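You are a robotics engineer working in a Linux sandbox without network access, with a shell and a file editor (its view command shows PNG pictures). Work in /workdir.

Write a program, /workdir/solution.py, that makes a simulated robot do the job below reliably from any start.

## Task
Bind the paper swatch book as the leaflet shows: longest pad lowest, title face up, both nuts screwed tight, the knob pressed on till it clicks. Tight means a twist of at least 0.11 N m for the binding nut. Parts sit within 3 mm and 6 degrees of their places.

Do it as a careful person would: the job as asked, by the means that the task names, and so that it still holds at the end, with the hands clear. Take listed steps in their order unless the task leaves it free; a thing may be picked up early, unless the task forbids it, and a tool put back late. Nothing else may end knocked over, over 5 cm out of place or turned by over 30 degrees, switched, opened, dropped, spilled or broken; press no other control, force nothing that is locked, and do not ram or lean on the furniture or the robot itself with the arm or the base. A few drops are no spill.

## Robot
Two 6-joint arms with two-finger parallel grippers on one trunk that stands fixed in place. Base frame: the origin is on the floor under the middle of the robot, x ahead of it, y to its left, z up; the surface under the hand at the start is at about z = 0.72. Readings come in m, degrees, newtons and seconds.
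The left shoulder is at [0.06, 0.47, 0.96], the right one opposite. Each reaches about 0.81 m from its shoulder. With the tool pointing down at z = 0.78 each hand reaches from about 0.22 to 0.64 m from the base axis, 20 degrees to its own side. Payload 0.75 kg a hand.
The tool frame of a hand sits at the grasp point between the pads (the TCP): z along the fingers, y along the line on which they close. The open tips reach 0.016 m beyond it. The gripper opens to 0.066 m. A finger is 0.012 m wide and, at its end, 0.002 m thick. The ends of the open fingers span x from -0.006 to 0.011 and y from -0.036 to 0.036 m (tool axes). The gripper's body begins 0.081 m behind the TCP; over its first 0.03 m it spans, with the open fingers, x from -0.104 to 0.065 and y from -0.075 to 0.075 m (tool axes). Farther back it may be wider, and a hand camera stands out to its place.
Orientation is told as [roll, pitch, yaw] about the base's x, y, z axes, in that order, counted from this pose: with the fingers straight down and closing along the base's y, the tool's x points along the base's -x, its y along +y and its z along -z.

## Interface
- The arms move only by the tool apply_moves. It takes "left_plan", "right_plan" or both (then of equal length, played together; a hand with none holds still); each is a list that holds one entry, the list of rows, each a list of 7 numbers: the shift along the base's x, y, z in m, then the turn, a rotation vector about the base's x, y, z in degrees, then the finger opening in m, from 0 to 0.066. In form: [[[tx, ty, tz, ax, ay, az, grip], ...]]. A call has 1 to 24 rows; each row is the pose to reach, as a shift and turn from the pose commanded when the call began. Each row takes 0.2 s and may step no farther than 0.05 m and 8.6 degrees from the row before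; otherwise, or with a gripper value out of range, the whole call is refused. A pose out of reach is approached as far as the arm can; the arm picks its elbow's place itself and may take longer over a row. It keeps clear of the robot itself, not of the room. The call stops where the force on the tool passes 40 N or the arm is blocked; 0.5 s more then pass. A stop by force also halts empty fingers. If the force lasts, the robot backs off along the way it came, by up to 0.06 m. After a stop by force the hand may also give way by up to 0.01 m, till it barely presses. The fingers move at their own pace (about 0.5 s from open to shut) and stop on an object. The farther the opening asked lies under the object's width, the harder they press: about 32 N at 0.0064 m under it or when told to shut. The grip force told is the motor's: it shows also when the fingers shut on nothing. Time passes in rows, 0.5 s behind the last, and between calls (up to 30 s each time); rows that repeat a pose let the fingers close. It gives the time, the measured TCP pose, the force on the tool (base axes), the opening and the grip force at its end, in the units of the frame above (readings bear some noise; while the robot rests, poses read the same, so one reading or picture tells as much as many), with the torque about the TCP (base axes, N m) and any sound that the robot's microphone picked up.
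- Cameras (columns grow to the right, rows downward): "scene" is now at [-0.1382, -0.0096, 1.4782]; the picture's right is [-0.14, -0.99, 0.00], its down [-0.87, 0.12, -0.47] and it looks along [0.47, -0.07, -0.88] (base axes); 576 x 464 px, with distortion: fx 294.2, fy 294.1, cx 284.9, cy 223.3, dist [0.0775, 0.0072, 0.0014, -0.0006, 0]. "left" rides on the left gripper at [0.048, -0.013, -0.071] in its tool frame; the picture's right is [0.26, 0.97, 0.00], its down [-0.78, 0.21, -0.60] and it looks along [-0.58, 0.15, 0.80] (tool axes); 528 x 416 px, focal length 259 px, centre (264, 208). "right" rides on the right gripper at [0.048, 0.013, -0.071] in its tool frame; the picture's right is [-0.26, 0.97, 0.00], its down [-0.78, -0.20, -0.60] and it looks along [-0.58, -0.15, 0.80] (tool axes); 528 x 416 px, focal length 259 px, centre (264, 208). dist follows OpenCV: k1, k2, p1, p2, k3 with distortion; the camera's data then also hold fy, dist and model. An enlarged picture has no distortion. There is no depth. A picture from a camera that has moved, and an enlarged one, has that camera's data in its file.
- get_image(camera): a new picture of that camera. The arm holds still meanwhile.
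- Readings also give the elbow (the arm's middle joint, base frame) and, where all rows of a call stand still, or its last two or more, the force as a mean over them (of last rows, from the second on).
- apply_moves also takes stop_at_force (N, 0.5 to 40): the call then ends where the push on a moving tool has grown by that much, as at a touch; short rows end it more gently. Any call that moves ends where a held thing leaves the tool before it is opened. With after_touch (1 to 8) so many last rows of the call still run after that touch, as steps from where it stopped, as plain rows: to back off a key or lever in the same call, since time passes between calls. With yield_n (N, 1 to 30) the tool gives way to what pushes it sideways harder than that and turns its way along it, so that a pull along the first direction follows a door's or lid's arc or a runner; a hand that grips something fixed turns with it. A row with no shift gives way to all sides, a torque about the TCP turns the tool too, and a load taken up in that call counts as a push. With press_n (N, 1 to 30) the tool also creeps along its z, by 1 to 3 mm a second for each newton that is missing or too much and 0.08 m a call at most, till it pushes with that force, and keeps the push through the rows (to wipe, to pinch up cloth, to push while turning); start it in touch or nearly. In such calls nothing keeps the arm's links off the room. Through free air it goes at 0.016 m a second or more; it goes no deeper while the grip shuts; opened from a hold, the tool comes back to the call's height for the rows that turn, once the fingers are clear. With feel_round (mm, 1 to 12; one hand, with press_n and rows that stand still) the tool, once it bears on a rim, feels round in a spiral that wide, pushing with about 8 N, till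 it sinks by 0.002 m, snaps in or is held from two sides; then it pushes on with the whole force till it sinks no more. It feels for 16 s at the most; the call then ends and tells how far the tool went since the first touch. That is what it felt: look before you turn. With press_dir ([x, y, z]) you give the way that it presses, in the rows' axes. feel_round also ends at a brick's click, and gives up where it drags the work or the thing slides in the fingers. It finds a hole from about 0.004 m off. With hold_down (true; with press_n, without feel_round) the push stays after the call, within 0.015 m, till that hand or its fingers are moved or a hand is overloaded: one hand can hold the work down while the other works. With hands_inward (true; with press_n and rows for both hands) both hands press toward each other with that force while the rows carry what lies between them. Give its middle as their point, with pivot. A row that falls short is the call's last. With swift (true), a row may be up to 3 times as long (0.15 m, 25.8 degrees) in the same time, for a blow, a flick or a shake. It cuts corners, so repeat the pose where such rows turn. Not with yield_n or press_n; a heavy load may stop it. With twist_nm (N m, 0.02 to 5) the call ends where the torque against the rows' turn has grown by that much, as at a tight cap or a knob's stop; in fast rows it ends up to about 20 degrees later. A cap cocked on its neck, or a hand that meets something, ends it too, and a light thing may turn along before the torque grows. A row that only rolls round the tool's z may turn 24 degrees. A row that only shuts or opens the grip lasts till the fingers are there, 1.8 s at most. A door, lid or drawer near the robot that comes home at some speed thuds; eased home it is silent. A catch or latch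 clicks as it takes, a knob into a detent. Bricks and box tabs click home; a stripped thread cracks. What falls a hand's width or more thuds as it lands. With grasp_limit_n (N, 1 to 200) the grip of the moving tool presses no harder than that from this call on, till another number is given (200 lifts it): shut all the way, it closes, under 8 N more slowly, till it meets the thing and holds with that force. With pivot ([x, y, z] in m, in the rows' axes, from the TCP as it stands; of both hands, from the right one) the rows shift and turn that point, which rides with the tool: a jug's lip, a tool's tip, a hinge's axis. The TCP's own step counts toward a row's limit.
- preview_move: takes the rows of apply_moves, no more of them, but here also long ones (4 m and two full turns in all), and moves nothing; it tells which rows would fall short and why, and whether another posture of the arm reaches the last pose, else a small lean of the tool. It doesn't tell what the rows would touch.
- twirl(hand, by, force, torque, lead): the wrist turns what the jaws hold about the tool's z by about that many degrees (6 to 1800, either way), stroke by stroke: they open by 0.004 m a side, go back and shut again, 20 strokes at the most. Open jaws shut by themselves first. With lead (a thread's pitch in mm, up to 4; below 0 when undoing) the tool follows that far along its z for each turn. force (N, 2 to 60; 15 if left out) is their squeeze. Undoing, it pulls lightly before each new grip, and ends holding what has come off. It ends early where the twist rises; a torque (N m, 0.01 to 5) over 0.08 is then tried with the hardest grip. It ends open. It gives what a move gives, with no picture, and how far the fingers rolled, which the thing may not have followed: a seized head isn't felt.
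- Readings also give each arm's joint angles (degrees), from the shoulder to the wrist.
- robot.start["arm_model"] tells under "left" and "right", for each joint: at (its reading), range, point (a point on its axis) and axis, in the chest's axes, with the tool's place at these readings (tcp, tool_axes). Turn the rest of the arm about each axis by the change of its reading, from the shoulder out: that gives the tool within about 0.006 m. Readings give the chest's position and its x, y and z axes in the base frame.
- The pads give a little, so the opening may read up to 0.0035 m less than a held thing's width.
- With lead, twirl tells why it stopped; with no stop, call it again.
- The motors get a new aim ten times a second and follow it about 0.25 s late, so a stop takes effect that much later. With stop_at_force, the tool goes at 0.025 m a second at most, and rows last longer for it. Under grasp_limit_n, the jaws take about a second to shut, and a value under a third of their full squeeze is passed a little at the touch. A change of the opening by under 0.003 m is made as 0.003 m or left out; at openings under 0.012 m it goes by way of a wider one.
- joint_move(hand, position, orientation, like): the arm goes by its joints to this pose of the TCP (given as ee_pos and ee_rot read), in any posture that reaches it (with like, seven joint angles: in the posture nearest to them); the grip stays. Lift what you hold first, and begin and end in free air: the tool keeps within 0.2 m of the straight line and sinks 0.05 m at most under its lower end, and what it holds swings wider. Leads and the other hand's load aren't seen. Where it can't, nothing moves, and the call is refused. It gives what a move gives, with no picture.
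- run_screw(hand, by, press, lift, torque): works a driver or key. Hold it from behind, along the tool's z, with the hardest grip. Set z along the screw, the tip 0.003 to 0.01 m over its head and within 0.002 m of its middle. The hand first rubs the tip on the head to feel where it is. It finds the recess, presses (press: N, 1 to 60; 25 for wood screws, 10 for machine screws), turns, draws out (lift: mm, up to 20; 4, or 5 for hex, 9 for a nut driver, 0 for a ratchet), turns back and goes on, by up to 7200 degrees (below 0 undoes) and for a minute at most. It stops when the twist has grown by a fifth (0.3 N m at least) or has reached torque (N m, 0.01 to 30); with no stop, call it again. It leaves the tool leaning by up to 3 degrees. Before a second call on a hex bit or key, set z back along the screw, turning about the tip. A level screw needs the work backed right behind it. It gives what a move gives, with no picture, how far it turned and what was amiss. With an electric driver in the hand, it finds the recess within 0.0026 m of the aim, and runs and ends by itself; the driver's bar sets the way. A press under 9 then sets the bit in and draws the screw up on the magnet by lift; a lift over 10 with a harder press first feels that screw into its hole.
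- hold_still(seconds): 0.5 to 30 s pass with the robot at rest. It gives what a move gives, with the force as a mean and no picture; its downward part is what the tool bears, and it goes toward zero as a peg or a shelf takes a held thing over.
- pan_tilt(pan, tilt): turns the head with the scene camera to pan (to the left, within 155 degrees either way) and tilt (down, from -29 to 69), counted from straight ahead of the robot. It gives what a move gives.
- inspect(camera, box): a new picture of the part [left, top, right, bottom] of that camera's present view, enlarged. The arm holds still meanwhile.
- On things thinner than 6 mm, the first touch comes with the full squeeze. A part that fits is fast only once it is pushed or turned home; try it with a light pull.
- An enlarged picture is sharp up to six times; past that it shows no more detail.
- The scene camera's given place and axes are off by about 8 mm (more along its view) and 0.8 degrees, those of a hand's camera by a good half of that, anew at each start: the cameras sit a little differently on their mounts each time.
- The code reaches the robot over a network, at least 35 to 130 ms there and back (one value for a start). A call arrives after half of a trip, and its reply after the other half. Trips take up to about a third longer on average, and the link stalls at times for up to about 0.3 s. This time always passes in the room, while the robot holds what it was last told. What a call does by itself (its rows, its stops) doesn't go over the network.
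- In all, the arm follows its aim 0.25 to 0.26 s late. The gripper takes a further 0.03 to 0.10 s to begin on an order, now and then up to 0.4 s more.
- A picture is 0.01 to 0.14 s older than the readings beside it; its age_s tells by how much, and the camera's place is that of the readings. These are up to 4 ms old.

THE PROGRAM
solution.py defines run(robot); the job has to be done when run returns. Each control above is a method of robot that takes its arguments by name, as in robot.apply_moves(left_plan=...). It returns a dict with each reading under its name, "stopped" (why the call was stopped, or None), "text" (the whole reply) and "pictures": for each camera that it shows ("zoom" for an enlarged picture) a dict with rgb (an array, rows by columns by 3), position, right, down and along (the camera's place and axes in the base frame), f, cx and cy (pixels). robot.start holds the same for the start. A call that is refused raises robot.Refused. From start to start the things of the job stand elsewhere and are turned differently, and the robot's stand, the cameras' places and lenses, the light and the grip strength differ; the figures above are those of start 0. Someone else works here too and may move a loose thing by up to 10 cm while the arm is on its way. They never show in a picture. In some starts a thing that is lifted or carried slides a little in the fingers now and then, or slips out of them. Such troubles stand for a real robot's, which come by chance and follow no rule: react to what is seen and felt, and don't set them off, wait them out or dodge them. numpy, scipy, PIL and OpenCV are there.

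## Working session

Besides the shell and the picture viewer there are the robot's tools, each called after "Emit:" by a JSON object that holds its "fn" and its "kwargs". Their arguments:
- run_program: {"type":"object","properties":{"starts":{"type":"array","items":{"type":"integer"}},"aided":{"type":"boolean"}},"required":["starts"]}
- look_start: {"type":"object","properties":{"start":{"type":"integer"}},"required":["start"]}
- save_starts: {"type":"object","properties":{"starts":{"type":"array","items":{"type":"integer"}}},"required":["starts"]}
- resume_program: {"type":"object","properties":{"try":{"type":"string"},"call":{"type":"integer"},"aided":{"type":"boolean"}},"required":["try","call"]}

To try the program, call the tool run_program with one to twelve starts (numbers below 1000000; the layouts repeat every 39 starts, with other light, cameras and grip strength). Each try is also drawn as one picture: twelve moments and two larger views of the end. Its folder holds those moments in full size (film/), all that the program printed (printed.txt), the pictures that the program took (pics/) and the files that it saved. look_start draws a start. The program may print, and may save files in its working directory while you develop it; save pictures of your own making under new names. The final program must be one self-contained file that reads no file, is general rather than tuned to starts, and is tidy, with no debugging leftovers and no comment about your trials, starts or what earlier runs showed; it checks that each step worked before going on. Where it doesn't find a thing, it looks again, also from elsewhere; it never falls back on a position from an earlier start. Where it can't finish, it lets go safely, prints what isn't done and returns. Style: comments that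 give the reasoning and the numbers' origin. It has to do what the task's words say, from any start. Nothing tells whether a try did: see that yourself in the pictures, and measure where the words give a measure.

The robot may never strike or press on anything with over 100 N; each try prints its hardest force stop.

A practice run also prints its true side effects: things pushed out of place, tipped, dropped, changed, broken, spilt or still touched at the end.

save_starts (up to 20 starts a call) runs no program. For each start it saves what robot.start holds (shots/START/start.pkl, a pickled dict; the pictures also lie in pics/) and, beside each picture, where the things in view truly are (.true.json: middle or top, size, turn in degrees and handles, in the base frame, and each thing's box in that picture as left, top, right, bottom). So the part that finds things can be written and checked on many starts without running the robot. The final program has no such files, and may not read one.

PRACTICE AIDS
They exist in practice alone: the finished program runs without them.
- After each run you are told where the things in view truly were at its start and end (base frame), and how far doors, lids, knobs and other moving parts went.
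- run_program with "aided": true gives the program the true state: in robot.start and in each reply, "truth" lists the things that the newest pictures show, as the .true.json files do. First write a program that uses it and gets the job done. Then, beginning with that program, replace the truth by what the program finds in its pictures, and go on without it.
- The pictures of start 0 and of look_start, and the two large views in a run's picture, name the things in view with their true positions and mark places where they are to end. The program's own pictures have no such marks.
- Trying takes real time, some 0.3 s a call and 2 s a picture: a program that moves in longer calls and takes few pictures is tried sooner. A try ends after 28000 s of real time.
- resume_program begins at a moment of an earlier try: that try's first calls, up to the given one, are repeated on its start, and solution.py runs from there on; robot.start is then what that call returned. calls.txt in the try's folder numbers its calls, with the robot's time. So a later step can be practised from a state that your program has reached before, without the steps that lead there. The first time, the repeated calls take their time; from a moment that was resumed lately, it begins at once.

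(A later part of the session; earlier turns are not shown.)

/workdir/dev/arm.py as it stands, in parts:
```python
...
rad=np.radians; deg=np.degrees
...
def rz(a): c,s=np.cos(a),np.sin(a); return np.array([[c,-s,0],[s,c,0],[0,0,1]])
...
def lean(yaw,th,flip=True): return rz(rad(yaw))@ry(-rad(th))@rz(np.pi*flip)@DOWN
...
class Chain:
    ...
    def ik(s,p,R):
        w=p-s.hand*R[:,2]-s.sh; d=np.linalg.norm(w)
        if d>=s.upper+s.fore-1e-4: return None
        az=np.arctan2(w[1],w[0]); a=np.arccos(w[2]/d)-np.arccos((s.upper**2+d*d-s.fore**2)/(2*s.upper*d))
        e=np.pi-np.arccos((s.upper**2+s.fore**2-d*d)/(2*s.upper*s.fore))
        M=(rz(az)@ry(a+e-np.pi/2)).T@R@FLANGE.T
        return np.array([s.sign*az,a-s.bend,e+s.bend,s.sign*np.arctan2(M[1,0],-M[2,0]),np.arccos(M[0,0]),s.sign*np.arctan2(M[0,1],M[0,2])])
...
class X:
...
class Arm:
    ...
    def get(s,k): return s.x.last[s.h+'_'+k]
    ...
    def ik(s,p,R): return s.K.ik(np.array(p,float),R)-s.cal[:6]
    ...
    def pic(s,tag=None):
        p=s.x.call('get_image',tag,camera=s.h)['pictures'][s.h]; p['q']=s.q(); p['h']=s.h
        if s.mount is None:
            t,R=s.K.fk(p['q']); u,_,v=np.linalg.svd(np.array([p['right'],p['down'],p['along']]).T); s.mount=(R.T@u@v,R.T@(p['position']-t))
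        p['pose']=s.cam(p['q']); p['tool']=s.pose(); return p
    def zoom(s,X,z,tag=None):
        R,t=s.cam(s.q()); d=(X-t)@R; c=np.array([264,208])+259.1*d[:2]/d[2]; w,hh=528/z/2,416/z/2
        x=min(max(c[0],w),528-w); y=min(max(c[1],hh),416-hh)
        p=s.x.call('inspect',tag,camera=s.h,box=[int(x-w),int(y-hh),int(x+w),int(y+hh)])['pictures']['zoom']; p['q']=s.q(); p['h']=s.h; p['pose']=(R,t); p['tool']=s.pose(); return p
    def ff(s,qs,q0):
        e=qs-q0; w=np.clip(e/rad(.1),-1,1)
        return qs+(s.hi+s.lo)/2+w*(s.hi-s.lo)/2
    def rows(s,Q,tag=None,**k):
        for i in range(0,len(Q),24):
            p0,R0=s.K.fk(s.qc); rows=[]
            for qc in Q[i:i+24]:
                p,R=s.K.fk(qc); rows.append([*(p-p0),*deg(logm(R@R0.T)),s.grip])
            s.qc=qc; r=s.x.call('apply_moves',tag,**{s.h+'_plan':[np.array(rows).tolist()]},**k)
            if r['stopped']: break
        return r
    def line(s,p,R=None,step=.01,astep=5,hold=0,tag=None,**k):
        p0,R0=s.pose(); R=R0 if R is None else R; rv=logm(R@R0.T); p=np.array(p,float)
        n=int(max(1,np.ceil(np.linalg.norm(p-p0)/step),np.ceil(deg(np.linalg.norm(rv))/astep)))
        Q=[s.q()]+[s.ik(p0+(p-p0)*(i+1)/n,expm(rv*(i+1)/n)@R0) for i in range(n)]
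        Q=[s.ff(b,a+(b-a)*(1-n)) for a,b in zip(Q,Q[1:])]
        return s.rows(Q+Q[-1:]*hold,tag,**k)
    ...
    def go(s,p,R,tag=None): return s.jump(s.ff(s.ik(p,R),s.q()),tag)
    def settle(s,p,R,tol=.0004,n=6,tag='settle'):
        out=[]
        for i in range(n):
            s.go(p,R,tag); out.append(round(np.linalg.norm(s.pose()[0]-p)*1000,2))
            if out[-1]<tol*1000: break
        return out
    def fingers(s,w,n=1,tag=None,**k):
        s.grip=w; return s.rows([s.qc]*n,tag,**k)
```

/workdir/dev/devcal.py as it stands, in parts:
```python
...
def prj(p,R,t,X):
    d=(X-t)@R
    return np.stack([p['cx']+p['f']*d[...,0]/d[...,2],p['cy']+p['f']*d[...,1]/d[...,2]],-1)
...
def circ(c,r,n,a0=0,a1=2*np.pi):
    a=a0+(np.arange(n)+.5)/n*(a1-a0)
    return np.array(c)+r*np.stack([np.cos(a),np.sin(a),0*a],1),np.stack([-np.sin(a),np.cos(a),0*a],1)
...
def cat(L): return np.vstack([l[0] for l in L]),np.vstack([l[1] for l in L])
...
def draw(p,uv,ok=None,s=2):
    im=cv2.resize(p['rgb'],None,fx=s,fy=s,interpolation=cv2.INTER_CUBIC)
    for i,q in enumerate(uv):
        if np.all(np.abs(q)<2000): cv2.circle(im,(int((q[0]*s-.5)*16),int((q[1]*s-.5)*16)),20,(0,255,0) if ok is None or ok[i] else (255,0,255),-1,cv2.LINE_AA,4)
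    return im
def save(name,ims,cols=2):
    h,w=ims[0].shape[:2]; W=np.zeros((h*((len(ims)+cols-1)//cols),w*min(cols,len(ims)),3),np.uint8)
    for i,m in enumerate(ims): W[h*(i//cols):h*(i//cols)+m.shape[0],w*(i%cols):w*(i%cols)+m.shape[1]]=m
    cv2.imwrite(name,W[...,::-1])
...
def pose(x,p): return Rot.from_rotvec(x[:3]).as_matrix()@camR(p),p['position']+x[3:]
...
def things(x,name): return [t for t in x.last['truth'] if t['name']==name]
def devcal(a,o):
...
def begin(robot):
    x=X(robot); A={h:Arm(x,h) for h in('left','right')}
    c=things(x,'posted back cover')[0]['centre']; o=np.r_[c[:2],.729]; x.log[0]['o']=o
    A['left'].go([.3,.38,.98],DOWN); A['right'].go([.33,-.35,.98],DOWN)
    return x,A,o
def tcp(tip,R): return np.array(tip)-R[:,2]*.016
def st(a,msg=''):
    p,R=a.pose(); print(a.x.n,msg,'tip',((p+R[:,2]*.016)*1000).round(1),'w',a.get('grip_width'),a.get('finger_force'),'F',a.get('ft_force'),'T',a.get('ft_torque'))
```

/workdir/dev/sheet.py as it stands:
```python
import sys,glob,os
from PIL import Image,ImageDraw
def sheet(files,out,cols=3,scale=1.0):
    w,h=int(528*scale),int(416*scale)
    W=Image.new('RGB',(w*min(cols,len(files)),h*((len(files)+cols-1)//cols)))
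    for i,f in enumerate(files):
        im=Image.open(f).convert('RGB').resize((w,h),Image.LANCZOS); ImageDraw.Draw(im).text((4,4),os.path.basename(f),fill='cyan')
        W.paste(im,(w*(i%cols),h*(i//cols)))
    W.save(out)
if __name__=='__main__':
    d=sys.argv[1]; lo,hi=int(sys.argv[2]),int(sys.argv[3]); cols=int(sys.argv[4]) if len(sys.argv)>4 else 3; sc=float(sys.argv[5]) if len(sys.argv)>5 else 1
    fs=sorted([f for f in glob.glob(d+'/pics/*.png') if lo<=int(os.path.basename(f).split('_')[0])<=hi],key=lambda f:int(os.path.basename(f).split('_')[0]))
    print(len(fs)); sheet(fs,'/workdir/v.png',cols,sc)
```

View /workdir/v.png

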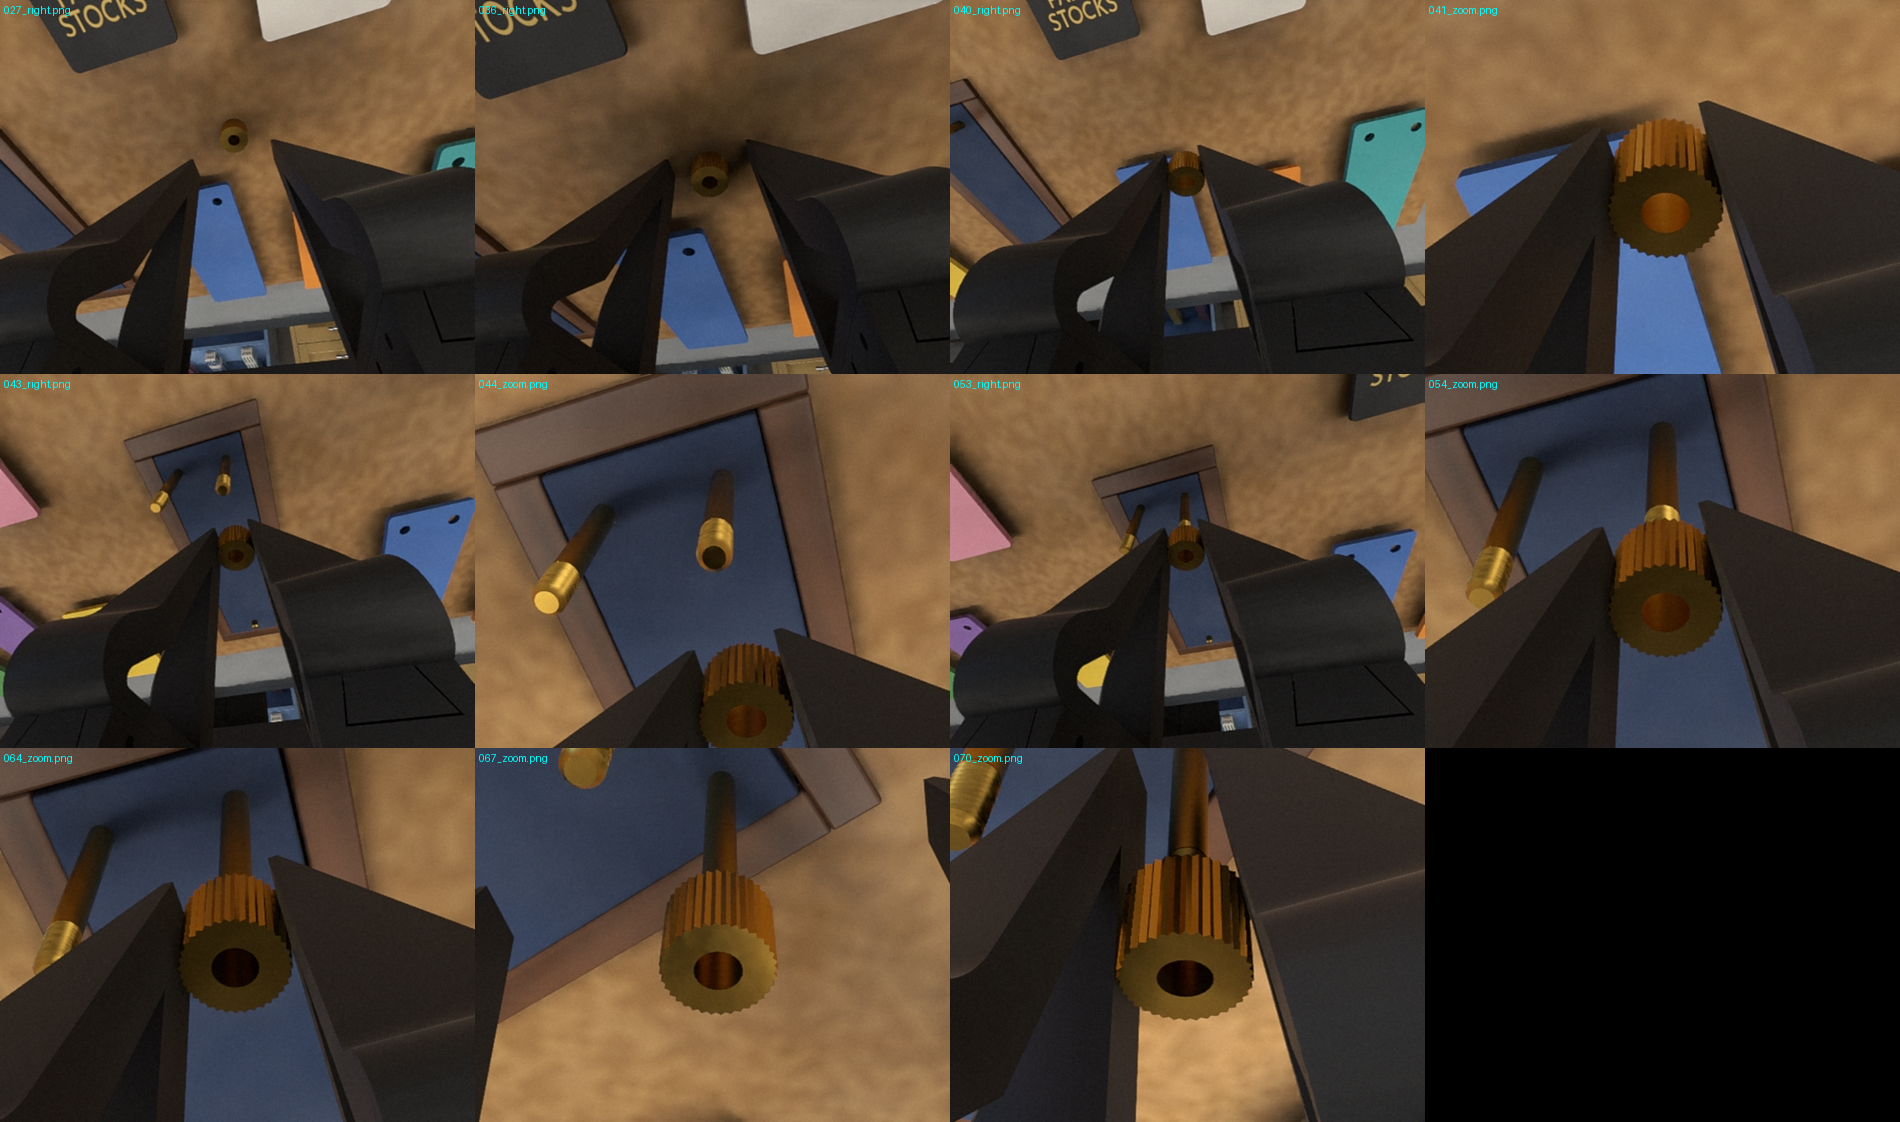

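```bash
cd /workdir/dev; cat > e7.py <<'E'
def run(robot):
    x,A,o=begin(robot); a=A['right']
    try:
        devcal(a,o); x.log[0]['cal']=a.cal
        def tr(n): print('   ',[(t['centre'],t['yaw'],t['tilt']) for t in things(x,n)][:1])
        def extra(r):
            t=[l for l in r['text'].split('\n') if not l.startswith(('left','right','chest','head','time'))]
            if t: print('   TEXT',t)
        R=lean(0,0); a.go([.43,-.25,.9],R)
        n=things(x,'pull knob')[0]; R=lean(-30,0); tip=np.r_[n['centre'][:2],.729+.004]
        a.fingers(.035); a.go(tcp(tip+[0,0,.04],R),R); a.pic('knob above'); a.zoom(tip,4); a.line(tcp(tip+[0,0,.003],R)); a.settle(tcp(tip,R),R); a.pic('knob at')
        a.fingers(0,3); st(a,'shut'); a.line(tcp(tip+[0,0,.075],R)); a.zoom(a.pose()[0]+[0,0,-.01],3)
        top=o+[-.074,0,.012+.004]; R=lean(0,0)
        a.go(tcp(top+[-.02,0,.05],R),R); a.go(tcp(top+[-.02,0,.004],R),R); a.zoom(top,2.5); a.settle(tcp(top+[0,0,.002],R),R); a.zoom(top,3); st(a,'over'); tr('pull knob')
        a.learn=0
        for k in range(1,13):
            r=a.go(tcp(top+[0,0,.002-.002*k],R),R); st(a,'down %d'%k); extra(r)
            if 'click' in r['text']: break
        tr('pull knob'); a.zoom(top,3); a.go(tcp(top+[0,0,-.006],R),R); a.fingers(.035,2); a.line(tcp(top+[0,0,.05],R)); a.learn=1; a.zoom(top,4); tr('pull knob')
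        R=lean(0,0); a.go([.43,-.25,.9],R)
        n=min(things(x,'binding nut'),key=lambda t:t['centre'][0]); tip=np.r_[n['centre'][:2],.729+.002]
        a.go(tcp(tip+[0,0,.04],R),R); a.line(tcp(tip+[0,0,.003],R)); a.settle(tcp(tip,R),R)
        a.fingers(0,3); a.line(tcp(tip+[0,0,.075],R))
        top=o+[.074,-.015,.057+.002]
        a.go(tcp(top+[0,0,.004],R),R); a.settle(tcp(top+[0,0,.002],R),R); a.learn=0
        for k in range(1,6): r=a.go(tcp(top+[0,0,.002-.0014*k],R),R); extra(r)
        st(a); tr('binding nut'); z=a.pose()[0]; az=45
        for k in range(22):
            q=a.q(); n=14
            Q=[a.ff(a.ik(z-[0,0,.0007*i/n],lean(y,0,False)),q) for i,y in enumerate(np.linspace(az+135 if k else 180,az-135,n+1))][1:]
            r=a.rows(Q,twist_nm=.15); extra(r); print(k,deg(a.q()[5]).round(1),a.get('ft_torque'),a.get('ft_force'),a.pose()[0][2].round(4),end=''); tr('binding nut')
            if r['stopped']: break
            a.fingers(.024,2); z=np.r_[z[:2],things(x,'binding nut')[0]['centre'][2]-.0065+.002+.016]
            a.rows([a.ff(a.ik(z,lean(y,0,False)),q) for y in np.linspace(az-135,az+135,n+1)][1:]); a.fingers(0,2)
        a.zoom(z,3)
    finally: x.save()
E
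cat arm.py devcal.py e7.py > ../solution.py
```

```text
(no output)
```

Emit:
{"fn": "run_program", "kwargs": {"starts": [0], "aided": true}}

```text
start 0: the program crashed; ended at 70 s after 79 calls; force stops 0; side effects: sb back is still touched; picture: runs/014_start0/film.png
truly, at the start (base frame, m): swatch pad middle [0.341, 0.097, 0.741], turned -90.0 degrees; swatch pad middle [0.337, -0.259, 0.741], turned -90.0 degrees; swatch pad middle [0.333, -0.435, 0.741], turned -90.0 degrees; swatch pad middle [0.329, 0.185, 0.741], turned -90.0 degrees; swatch pad middle [0.325, 0.009, 0.741], turned -90.0 degrees; swatch pad middle [0.321, -0.347, 0.741], turned -90.0 degrees; swatch pad middle [0.503, 0.185, 0.741], turned -90.0 degrees; swatch pad middle [0.507, 0.009, 0.741], turned -90.0 degrees; swatch pad middle [0.511, -0.347, 0.741], turned -90.0 degrees; front cover middle [0.516, -0.259, 0.74], turned -90.0 degrees; spine strip middle [0.52, 0.097, 0.74], turned -90.0 degrees; binding nut middle [0.431, -0.296, 0.735], turned -164.0 degrees; binding nut middle [0.579, -0.422, 0.726], turned 31.0 degrees; pull knob middle [0.478, -0.491, 0.737], turned -32.0 degrees; posted back cover middle [0.39, -0.125, 0.758], turned -90.0 degrees; swatch kit board middle [0.41, -0.125, 0.729], turned -90.0 degrees
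truly, at the end (base frame, m): swatch pad middle [0.341, 0.097, 0.741], turned -90.0 degrees; swatch pad middle [0.337, -0.259, 0.741], turned -90.0 degrees; swatch pad middle [0.333, -0.435, 0.741], turned -90.0 degrees; swatch pad middle [0.329, 0.185, 0.741], turned -90.0 degrees; swatch pad middle [0.325, 0.009, 0.741], turned -90.0 degrees; swatch pad middle [0.321, -0.347, 0.741], turned -90.0 degrees; swatch pad middle [0.503, 0.185, 0.741], turned -90.0 degrees; swatch pad middle [0.507, 0.009, 0.741], turned -90.0 degrees; swatch pad middle [0.511, -0.347, 0.741], turned -90.0 degrees; front cover middle [0.516, -0.259, 0.74], turned -90.0 degrees; spine strip middle [0.52, 0.097, 0.74], turned -90.0 degrees; binding nut middle [0.451, -0.385, 0.735], turned -162.0 degrees; binding nut middle [0.579, -0.422, 0.726], turned 31.0 degrees; pull knob middle [0.272, -0.169, 0.737], turned 102.0 degrees; swatch kit board middle [0.41, -0.125, 0.729], turned -90.0 degrees; posted back cover middle [0.391, -0.124, 0.758], turned -90.0 degrees
 32.5 F [3.6, -0.6, 0.1] T [0.05, 0.07, -0.06]
40 over tip [ 315.8 -125.2  746.9] w 0.0122 31.8 F [-0.2, -2.0, -1.3] T [0.02, -0.11, 0.13]
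    [([0.316, -0.125, 0.764], -14.0, 3)]
41 down 1 tip [ 317.  -125.2  745.1] w 0.0122 32.5 F [0.9, 0.4, 3.0] T [-0.02, 0.07, -0.04]
42 down 2 tip [ 316.1 -124.1  743.8] w 0.0122 32.0 F [-1.4, -0.9, 2.9] T [-0.12, 0.03, 0.0]
43 down 3 tip [ 317.2 -124.3  741.4] w 0.0122 32.1 F [1.0, 0.2, 2.5] T [-0.04, 0.05, 0.04]
44 down 4 tip [ 315.9 -125.2  738.8] w 0.0122 32.0 F [-1.2, -1.7, 3.0] T [0.0, -0.08, 0.16]
45 down 5 tip [ 315.3 -126.   737.2] w 0.0122 32.1 F [-4.1, -5.0, 6.0] T [-0.1, -0.01, 0.13]
46 down 6 tip [ 316.6 -124.8  736.9] w 0.0122 32.2 F [-2.1, -3.5, 5.9] T [-0.1, 0.12, 0.04]
47 down 7 tip [ 316.8 -124.7  736.8] w 0.0122 32.2 F [-5.7, -6.6, 11.3] T [-0.13, 0.01, -0.04]
48 down 8 tip [ 316.9 -124.5  736.8] w 0.0122 32.1 F [-4.7, -7.5, 14.0] T [-0.04, 0.05, -0.07]
49 down 9 tip [ 317.3 -124.2  736.9] w 0.0122 32.4 F [-4.8, -7.5, 19.1] T [-0.21, 0.11, 0.1]
50 down 10 tip [ 317.4 -124.2  736.8] w 0.0122 32.4 F [-3.2, -5.4, 21.1] T [-0.33, 0.1, 0.0]
51 down 11 tip [ 317.5 -124.1  736.8] w 0.0122 31.8 F [-9.8, -13.1, 25.0] T [0.0, -0.13, -0.18]
52 down 12 tip [ 317.5 -124.1  736.8] w 0.0122 31.9 F [-7.5, -9.7, 28.5] T [-0.42, 0.12, 0.02]
    [([0.317, -0.124, 0.754], -16.0, 2)]
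    [([0.272, -0.169, 0.737], 102.0, 80)]
78  tip [ 464.3 -140.4  788. ] w 0.0 24.8 F [-0.1, 0.1, 12.3] T [-0.11, 0.16, 0.0]
    [([0.451, -0.385, 0.735], -162.0, 0)]
Traceback (most recent call last):
  File "solution.py", line 238, in run
    r=a.rows(Q,twist_nm=.15); extra(r); print(k,deg(a.q()[5]).round(1),a.get('ft_torque'),a.get('ft_force'),a.pose()[0][2].round(4),end=''); tr('binding nut')
  File "solution.py", line 69, in rows
    s.qc=qc; r=s.x.call('apply_moves',tag,**{s.h+'_plan':[np.array(rows).tolist()]},**k)
               ~~~~~~~~^^^^^^^^^^^^^^^^^^^^^^^^^^^^^^^^^^^^^^^^^^^^^^^^^^^^^^^^^^^^^^^^^
  File "solution.py", line 36, in call
    r=getattr(s.r,fn)(**k); s.n+=1
Refused: row 1 steps farther than a row can; nothing moved
```

```bash
cd /workdir; head -c 400 runs/014_start0/printed.txt; python3 dev/sheet.py runs/014_start0 24 90 4 0.9; python3 - <<'E'
import pickle
L=pickle.load(open('runs/014_start0/log.pkl','rb')); prev=None
for e in L[1:]:
    T=e['reply'].get('truth')
    if not T: continue
    s=[(t['name'][-4:],t['centre'],t['tilt']) for t in T if t['name'] in('binding nut','pull knob')]
    if s!=prev: print(e['n'],e['fn'],e['reply'].get('time_s'),e['reply'].get('right_ee_pos'),s)
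    prev=s
E
```

```text
right 6 cal [ 0.14 -0.21  0.19 -0.02 -0.24  0.38 -0.48  0.13  0.01] [ 4.6  1.7 -3.3] 0.29
32 shut tip [ 478.3 -491.2  732.6] w 0.0122 32.5 F [3.6, -0.6, 0.1] T [0.05, 0.07, -0.06]
40 over tip [ 315.8 -125.2  746.9] w 0.0122 31.8 F [-0.2, -2.0, -1.3] T [0.02, -0.11, 0.13]
    [([0.316, -0.125, 0.764], -14.0, 3)]
41 down 1 tip [ 317.  -125.2  745.1] w 0.0122 32.5 F [0.9, 0.4, 3.0] T [-0.02, 0.07, -08
1 joint_move 2.1 [0.4409, -0.2715, 1.0045] [(' nut', [0.431, -0.296, 0.735], 0), (' nut', [0.579, -0.422, 0.726], 0), ('knob', [0.478, -0.491, 0.737], 0)]
32 apply_moves 28.6 [0.478, -0.4921, 0.7477] [(' nut', [0.431, -0.296, 0.735], 0), (' nut', [0.579, -0.422, 0.726], 0), ('knob', [0.479, -0.493, 0.751], 3)]
33 apply_moves 30.7 [0.4767, -0.4929, 0.8236] [(' nut', [0.431, -0.296, 0.735], 0), (' nut', [0.579, -0.422, 0.726], 0), ('knob', [0.478, -0.493, 0.827], 3)]
34 inspect None None [(' nut', [0.431, -0.296, 0.735], 0), (' nut', [0.579, -0.422, 0.726], 0), ('knob', [0.477, -0.493, 0.827], 3)]
35 joint_move 32.7 [0.297, -0.1251, 0.8108] [(' nut', [0.431, -0.296, 0.735], 0), (' nut', [0.579, -0.422, 0.726], 0), ('knob', [0.296, -0.124, 0.813], 3)]
36 joint_move 33.6 [0.2963, -0.1253, 0.7651] [(' nut', [0.431, -0.296, 0.735], 0), (' nut', [0.579, -0.422, 0.726], 0), ('knob', [0.296, -0.124, 0.767], 3)]
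37 inspect None None [(' nut', [0.431, -0.296, 0.735], 0), (' nut', [0.579, -0.422, 0.726], 0), ('knob', [0.297, -0.124, 0.767], 3)]
38 joint_move 34.6 [0.3169, -0.1263, 0.7617] [(' nut', [0.431, -0.296, 0.735], 0), (' nut', [0.579, -0.422, 0.726], 0), ('knob', [0.317, -0.125, 0.764], 3)]
39 joint_move 35.4 [0.3166, -0.1259, 0.762] [(' nut', [0.431, -0.296, 0.735], 0), (' nut', [0.579, -0.422, 0.726], 0), ('knob', [0.316, -0.125, 0.764], 3)]
41 joint_move 36.3 [0.3176, -0.126, 0.7602] [(' nut', [0.431, -0.296, 0.735], 0), (' nut', [0.579, -0.422, 0.726], 0), ('knob', [0.317, -0.125, 0.762], 3)]
42 joint_move 37.1 [0.3168, -0.1249, 0.7589] [(' nut', [0.431, -0.296, 0.735], 0), (' nut', [0.579, -0.422, 0.726], 0), ('knob', [0.316, -0.124, 0.761], 3)]
43 joint_move 37.9 [0.3178, -0.1251, 0.7565] [(' nut', [0.431, -0.296, 0.735], 0), (' nut', [0.579, -0.422, 0.726], 0), ('knob', [0.317, -0.124, 0.759], 3)]
44 joint_move 38.6 [0.3166, -0.126, 0.7539] [(' nut', [0.431, -0.296, 0.735], 0), (' nut', [0.579, -0.422, 0.726], 0), ('knob', [0.316, -0.125, 0.756], 3)]
45 joint_move 39.4 [0.316, -0.1267, 0.7523] [(' nut', [0.431, -0.296, 0.735], 0), (' nut', [0.579, -0.422, 0.726], 0), ('knob', [0.315, -0.126, 0.755], 3)]
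46 joint_move 40.2 [0.3172, -0.1256, 0.752] [(' nut', [0.431, -0.296, 0.735], 0), (' nut', [0.579, -0.422, 0.726], 0), ('knob', [0.317, -0.125, 0.755], 2)]
47 joint_move 41.0 [0.3175, -0.1255, 0.7519] [(' nut', [0.431, -0.296, 0.735], 0), (' nut', [0.579, -0.422, 0.726], 0), ('knob', [0.317, -0.124, 0.754], 2)]
54 joint_move 45.7 [0.3169, -0.1265, 0.7521] [(' nut', [0.431, -0.296, 0.735], 0), (' nut', [0.579, -0.422, 0.726], 0), ('knob', [0.316, -0.125, 0.755], 3)]
55 apply_moves 47.3 [0.3167, -0.1288, 0.7526] [(' nut', [0.431, -0.296, 0.735], 0), (' nut', [0.579, -0.422, 0.726], 0), ('knob', [0.272, -0.169, 0.737], 81)]
56 apply_moves 49.1 [0.3165, -0.1265, 0.8062] [(' nut', [0.431, -0.296, 0.735], 0), (' nut', [0.579, -0.422, 0.726], 0), ('knob', [0.272, -0.169, 0.737], 80)]
59 joint_move 51.5 [0.4312, -0.2963, 0.7871] [(' nut', [0.437, -0.324, 0.735], 0), (' nut', [0.579, -0.422, 0.726], 0), ('knob', [0.272, -0.169, 0.737], 80)]
60 apply_moves 52.9 [0.4308, -0.2968, 0.7495] [(' nut', [0.451, -0.385, 0.735], 0), (' nut', [0.579, -0.422, 0.726], 0), ('knob', [0.272, -0.169, 0.737], 80)]
```

View /workdir/v.png

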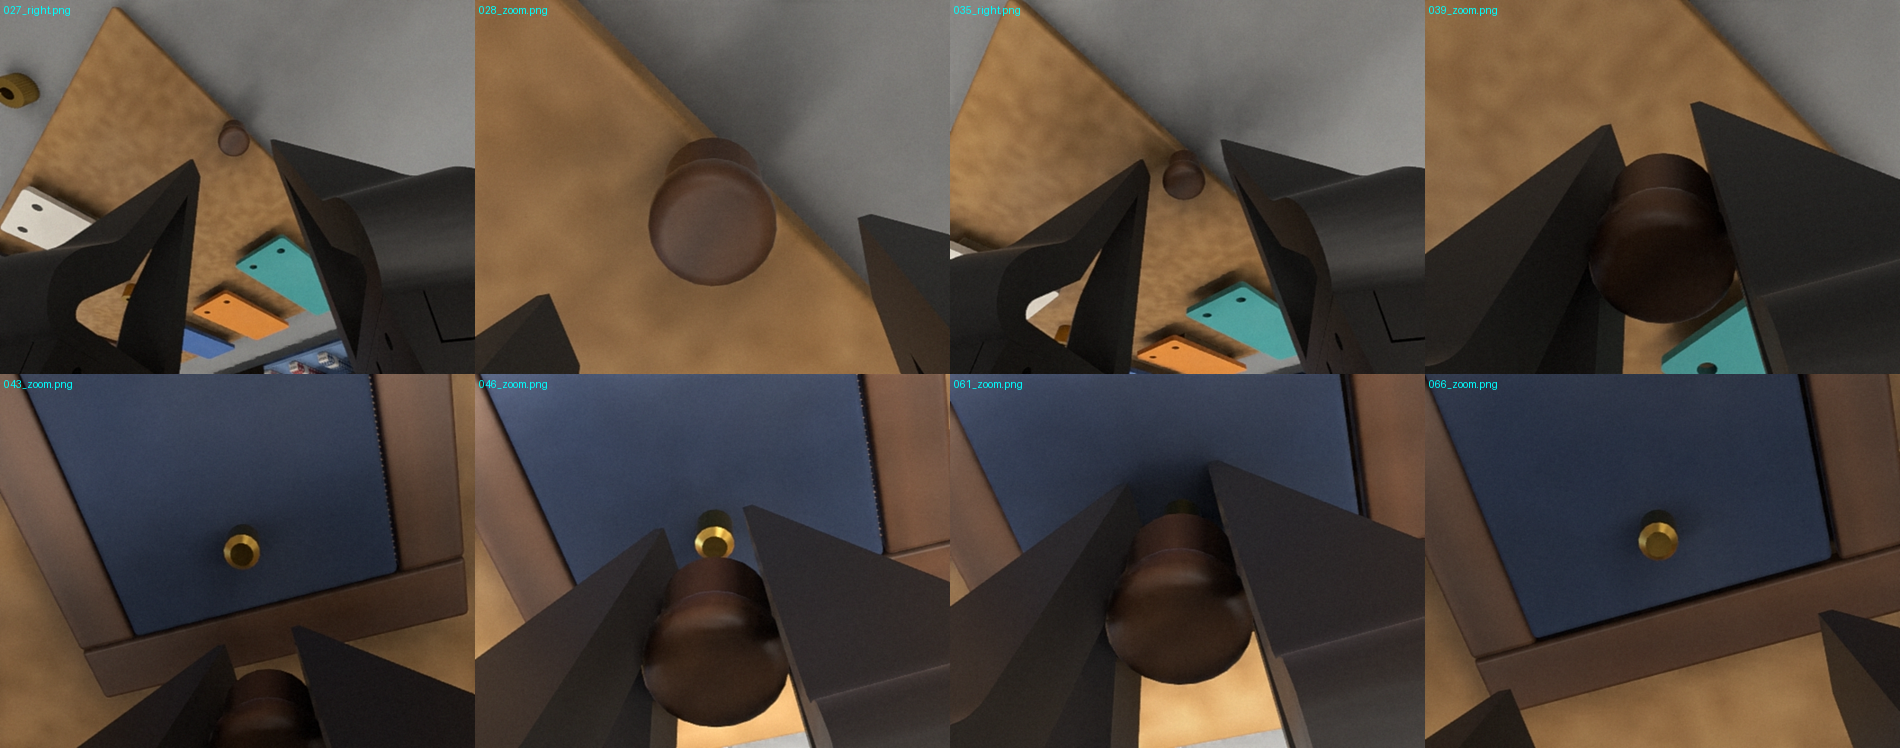

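```bash
cd /workdir/dev; cat runs/014_start0/calls.txt 2>/dev/null | head -0; sed -n 60,70p ../runs/014_start0/calls.txt | cut -c1-120; cat > e8.py <<'E'
def run(robot):
    print(list(robot.start.keys()))
    L=pickle.load(open('/workdir/runs/014_start0/log.pkl','rb'))
    robot.start.setdefault('arm_model',L[0]['reply']['arm_model'])
    x=X(robot); a=Arm(x,'right'); a.cal=L[0]['cal']; o=L[0]['o']; x.log[0].update(cal=a.cal,o=o)
    try:
        k=np.array([.272,-.169,.737]); pin=o+[-.074,0,.012]
        a.go([.32,-.2,.85],lean(0,0)); a.pic()
        for yaw in(180,90,0,-90):
            R=lean(yaw,0,False) if yaw!=-90 else lean(-75,0,False); a.go(k+[0,0,.045]+rz(rad(yaw))@[-.04,0,0],R); a.pic('k'); a.zoom(k,6,'kz')
        for yaw in(0,90,180):
            R=lean(yaw,0,False); a.go(pin+[0,0,.03]+rz(rad(yaw))@[-.025,0,0],R); a.pic('p'); a.zoom(pin,6,'pz')
    finally: x.save()
E
cat arm.py devcal.py e8.py > ../solution.py
```

```text
60 52.9 s apply_moves
61 53.7 s joint_move
62 54.5 s joint_move
63 55.2 s joint_move
64 56.0 s joint_move
65 57.4 s apply_moves
66 59.6 s apply_moves
67 61.0 s joint_move
68 61.8 s joint_move
69 62.5 s joint_move
70 63.3 s joint_move
```

Emit:
{"fn": "resume_program", "kwargs": {"try": "014_start0", "call": 57, "aided": true}}

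```text
start 0: the program ran to its end; ended at 64 s after 23 calls; force stops 0; side effects: none; picture: runs/015_start0/film.png
truly, at the start (base frame, m): swatch pad middle [0.341, 0.097, 0.741], turned -90.0 degrees; swatch pad middle [0.337, -0.259, 0.741], turned -90.0 degrees; swatch pad middle [0.333, -0.435, 0.741], turned -90.0 degrees; swatch pad middle [0.329, 0.185, 0.741], turned -90.0 degrees; swatch pad middle [0.325, 0.009, 0.741], turned -90.0 degrees; swatch pad middle [0.321, -0.347, 0.741], turned -90.0 degrees; swatch pad middle [0.503, 0.185, 0.741], turned -90.0 degrees; swatch pad middle [0.507, 0.009, 0.741], turned -90.0 degrees; swatch pad middle [0.511, -0.347, 0.741], turned -90.0 degrees; front cover middle [0.516, -0.259, 0.74], turned -90.0 degrees; spine strip middle [0.52, 0.097, 0.74], turned -90.0 degrees; binding nut middle [0.431, -0.296, 0.735], turned -164.0 degrees; binding nut middle [0.579, -0.422, 0.726], turned 31.0 degrees; pull knob middle [0.478, -0.491, 0.737], turned -32.0 degrees; posted back cover middle [0.39, -0.125, 0.758], turned -90.0 degrees; swatch kit board middle [0.41, -0.125, 0.729], turned -90.0 degrees
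truly, at the end (base frame, m): swatch pad middle [0.341, 0.097, 0.741], turned -90.0 degrees; swatch pad middle [0.337, -0.259, 0.741], turned -90.0 degrees; swatch pad middle [0.333, -0.435, 0.741], turned -90.0 degrees; swatch pad middle [0.329, 0.185, 0.741], turned -90.0 degrees; swatch pad middle [0.325, 0.009, 0.741], turned -90.0 degrees; swatch pad middle [0.321, -0.347, 0.741], turned -90.0 degrees; swatch pad middle [0.503, 0.185, 0.741], turned -90.0 degrees; swatch pad middle [0.507, 0.009, 0.741], turned -90.0 degrees; swatch pad middle [0.511, -0.347, 0.741], turned -90.0 degrees; front cover middle [0.516, -0.259, 0.74], turned -90.0 degrees; spine strip middle [0.52, 0.097, 0.74], turned -90.0 degrees; binding nut middle [0.431, -0.296, 0.735], turned -164.0 degrees; pull knob middle [0.272, -0.169, 0.737], turned 102.0 degrees; posted back cover middle [0.391, -0.124, 0.758], turned -90.0 degrees; swatch kit board middle [0.41, -0.125, 0.729], turned -90.0 degrees
['stopped', 'text', 'time_s', 'left_ee_pos', 'left_ee_rot', 'left_ft_force', 'left_ft_torque', 'left_grip_width', 'left_finger_force', 'left_joint angles', 'left_elbow', 'right_ee_pos', 'right_ee_rot', 'right_ft_force', 'right_ft_torque', 'right_grip_width', 'right_finger_force', 'right_joint angles', 'right_elbow', 'chest position', 'chest axes', 'head pan, tilt', '4.00 times; it has an f, cx and cy of its own', 'truth', 'pictures', 'arm_model']
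```

```bash
cd /workdir; python3 - <<'E'
import sys,glob; sys.path.insert(0,'dev')
from sheet import sheet
fs=sorted(glob.glob('runs/015_start0/pics/*zoom.png'))[-7:]; print(fs); sheet(fs,'v.png',4,.9)
E
```

```text
['runs/015_start0/pics/072_zoom.png', 'runs/015_start0/pics/075_zoom.png', 'runs/015_start0/pics/079_zoom.png', 'runs/015_start0/pics/082_zoom.png', 'runs/015_start0/pics/085_zoom.png', 'runs/015_start0/pics/089_zoom.png', 'runs/015_start0/pics/092_zoom.png']
```

View /workdir/v.png

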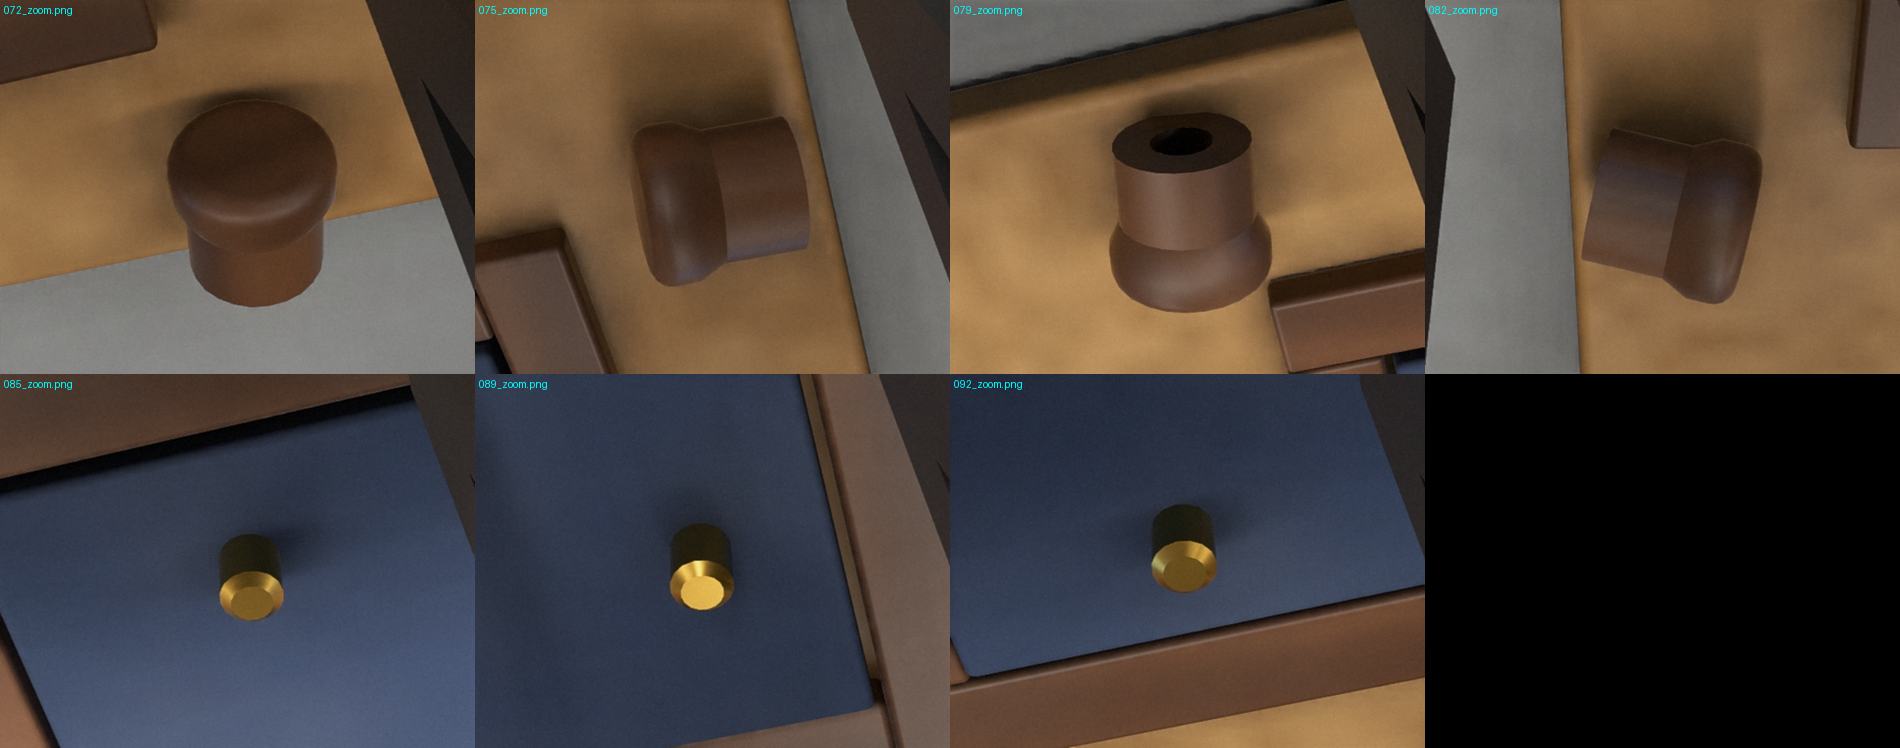

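```bash
cd /workdir/dev; cat > b3.py <<'E'
exec(open('arm.py').read()); exec(open('devcal.py').read())
np.set_printoptions(precision=2,suppress=True,linewidth=200)
L=pickle.load(open('../runs/015_start0/log.pkl','rb')); o=L[0]['o']
Z=[e['reply']['pictures']['zoom'] for e in L if e.get('tag')=='pz']; Kz=[e['reply']['pictures']['zoom'] for e in L if e.get('tag')=='kz']
uv=np.array([(252,229),(227,219),(236,200)])/.9
r=least_squares(lambda X:np.ravel([prj(p,*p['pose'],X)-u for p,u in zip(Z,uv)]),o+[-.074,0,.012]); print((r.x-o)*1000,r.fun)
top=r.x; ims=[]
for p in Z:
    P=cat([circ(top,.0016,24),circ(top-[0,0,.001],.0026,24),circ(np.r_[top[:2],.733],.0026,24)])[0]; ims.append(draw(p,prj(p,*p['pose'],P),s=1))
for p,pts in [(Kz[1],[(157,140),(335,215),(185,122),(200,287),(305,116),(333,248),(225,131),(252,262)]),(Kz[3],[(160,259),(187,129),(240,277),(268,146),(290,304),(298,139),(337,175),(305,298)])]:
    R,t=p['pose']; out=[]
    for u in np.array(pts)/.9:
        d=R@np.r_[(u-[p['cx'],p['cy']])/p['f'],1]; out.append((t+d*(.737-t[2])/d[2])[:2]*1000)
    print(np.array(out).tolist() and np.round(out,1).tolist())
save('../v.png',ims,3)
E
python3 b3.py
```

```text
[-72.22   0.39  15.52] [-3.39 -1.46 -1.96  0.84 -2.63  1.04]
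[[279.4, -177.9], [262.8, -163.0], [275.9, -179.4], [279.8, -156.4], [263.5, -177.0], [263.8, -158.3], [272.1, -177.2], [273.2, -158.6]]
[[263.0, -179.0], [266.5, -160.7], [272.1, -181.8], [275.1, -163.0], [278.0, -186.0], [278.3, -162.0], [282.7, -166.9], [279.7, -185.1]]
```

View /workdir/v.png

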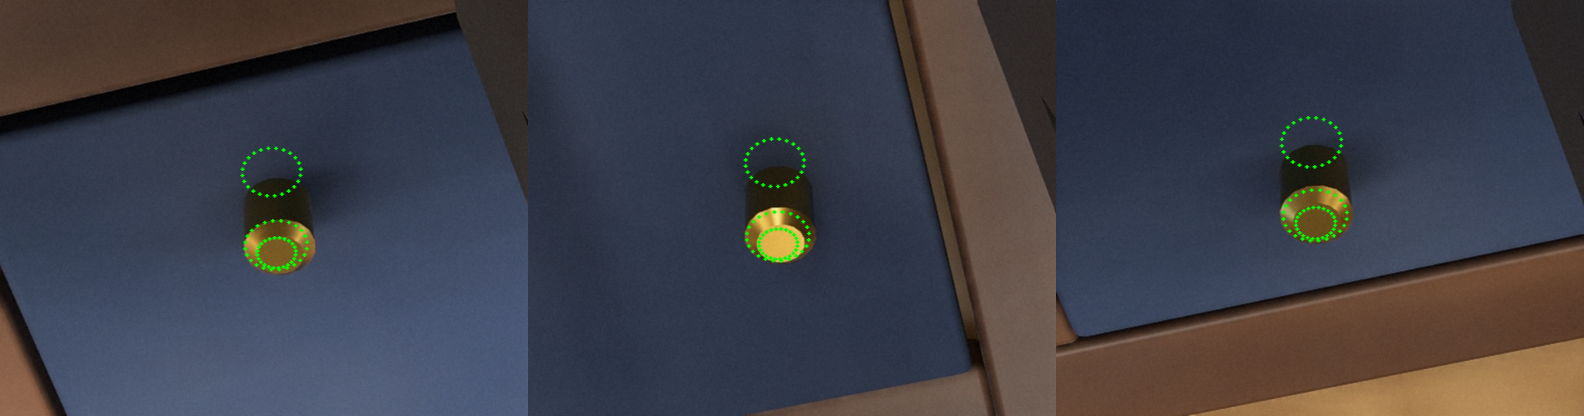

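```bash
cd /workdir/dev; cat > e8.py <<'E'
def run(robot):
    L=pickle.load(open('/workdir/runs/014_start0/log.pkl','rb'))
    x=X(robot); a=Arm(x,'right'); a.cal=L[0]['cal']; o=L[0]['o']; x.log[0].update(cal=a.cal,o=o); a.grip=.035
    try:
        def tr(n): print('   ',[(t['centre'],t['yaw'],t['tilt']) for t in things(x,n)][:1])
        R=lean(-30,0); a.pic()
        for hz,lim in[(10,8),(10,200),(7,8),(7,200),(4,8),(4,200),(1.5,8),(1.5,200)]:
            n=things(x,'pull knob')[0]
            if n['tilt']>10: break
            tip=np.r_[n['centre'][:2],.729+hz/1000]; a.settle(tcp(tip,R),R,n=3)
            a.fingers(0,3,grasp_limit_n=lim); st(a,(hz,lim)); tr('pull knob'); a.zoom(tip,4); a.fingers(.03,2); tr('pull knob')
    finally: x.save()
E
cat arm.py devcal.py e8.py > ../solution.py
```

```text
(no output)
```

Emit:
{"fn": "resume_program", "kwargs": {"try": "014_start0", "call": 30, "aided": true}}

```text
start 0: the program ran to its end; ended at 56 s after 31 calls; force stops 0; side effects: sb knob is still touched; picture: runs/016_start0/film.png
truly, at the start (base frame, m): swatch pad middle [0.341, 0.097, 0.741], turned -90.0 degrees; swatch pad middle [0.337, -0.259, 0.741], turned -90.0 degrees; swatch pad middle [0.333, -0.435, 0.741], turned -90.0 degrees; swatch pad middle [0.329, 0.185, 0.741], turned -90.0 degrees; swatch pad middle [0.325, 0.009, 0.741], turned -90.0 degrees; swatch pad middle [0.321, -0.347, 0.741], turned -90.0 degrees; swatch pad middle [0.503, 0.185, 0.741], turned -90.0 degrees; swatch pad middle [0.507, 0.009, 0.741], turned -90.0 degrees; swatch pad middle [0.511, -0.347, 0.741], turned -90.0 degrees; front cover middle [0.516, -0.259, 0.74], turned -90.0 degrees; spine strip middle [0.52, 0.097, 0.74], turned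 -90.0 degrees; binding nut middle [0.431, -0.296, 0.735], turned -164.0 degrees; binding nut middle [0.579, -0.422, 0.726], turned 31.0 degrees; pull knob middle [0.478, -0.491, 0.737], turned -32.0 degrees; posted back cover middle [0.39, -0.125, 0.758], turned -90.0 degrees; swatch kit board middle [0.41, -0.125, 0.729], turned -90.0 degrees
truly, at the end (base frame, m): swatch pad middle [0.341, 0.097, 0.741], turned -90.0 degrees; swatch pad middle [0.337, -0.259, 0.741], turned -90.0 degrees; swatch pad middle [0.333, -0.435, 0.741], turned -90.0 degrees; swatch pad middle [0.329, 0.185, 0.741], turned -90.0 degrees; swatch pad middle [0.325, 0.009, 0.741], turned -90.0 degrees; swatch pad middle [0.321, -0.347, 0.741], turned -90.0 degrees; swatch pad middle [0.503, 0.185, 0.741], turned -90.0 degrees; swatch pad middle [0.507, 0.009, 0.741], turned -90.0 degrees; swatch pad middle [0.511, -0.347, 0.741], turned -90.0 degrees; front cover middle [0.516, -0.259, 0.74], turned -90.0 degrees; spine strip middle [0.52, 0.097, 0.74], turned -90.0 degrees; binding nut middle [0.431, -0.296, 0.735], turned -164.0 degrees; binding nut middle [0.579, -0.422, 0.726], turned 31.0 degrees; pull knob middle [0.477, -0.501, 0.735], turned -25.0 degrees; round stamp middle [0.46, -0.82, 0.736], turned -90.0 degrees; swatch kit board middle [0.41, -0.125, 0.729], turned -90.0 degrees
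5 (10, 8) tip [ 477.7 -491.1  738.6] w 0.0169 7.3 F [6.3, -1.3, -0.3] T [0.05, -0.06, -0.01]
    [([0.477, -0.492, 0.738], -32.0, 0)]
    [([0.477, -0.492, 0.737], -31.0, 0)]
11 (10, 200) tip [ 477.9 -492.2  739.2] w 0.0161 32.2 F [-3.5, -0.5, 3.4] T [0.06, 0.07, -0.04]
    [([0.478, -0.493, 0.738], -31.0, 0)]
    [([0.477, -0.493, 0.737], -31.0, 0)]
17 (7, 8) tip [ 477.9 -493.   736.6] w 0.0169 5.6 F [0.1, 0.2, 2.6] T [0.05, -0.08, 0.05]
    [([0.477, -0.494, 0.738], -32.0, 0)]
    [([0.477, -0.494, 0.737], -32.0, 0)]
23 (7, 200) tip [ 478.2 -494.2  737.8] w 0.0161 31.6 F [3.2, 0.3, 0.0] T [0.06, -0.08, -0.07]
    [([0.477, -0.494, 0.738], -31.0, 0)]
    [([0.477, -0.495, 0.737], -31.0, 0)]
29 (4, 8) tip [ 476.5 -494.7  733.4] w 0.0169 5.7 F [-1.3, -0.6, 0.1] T [0.05, -0.07, 0.04]
    [([0.476, -0.496, 0.738], -32.0, 2)]
    [([0.477, -0.501, 0.735], -25.0, 40)]
```

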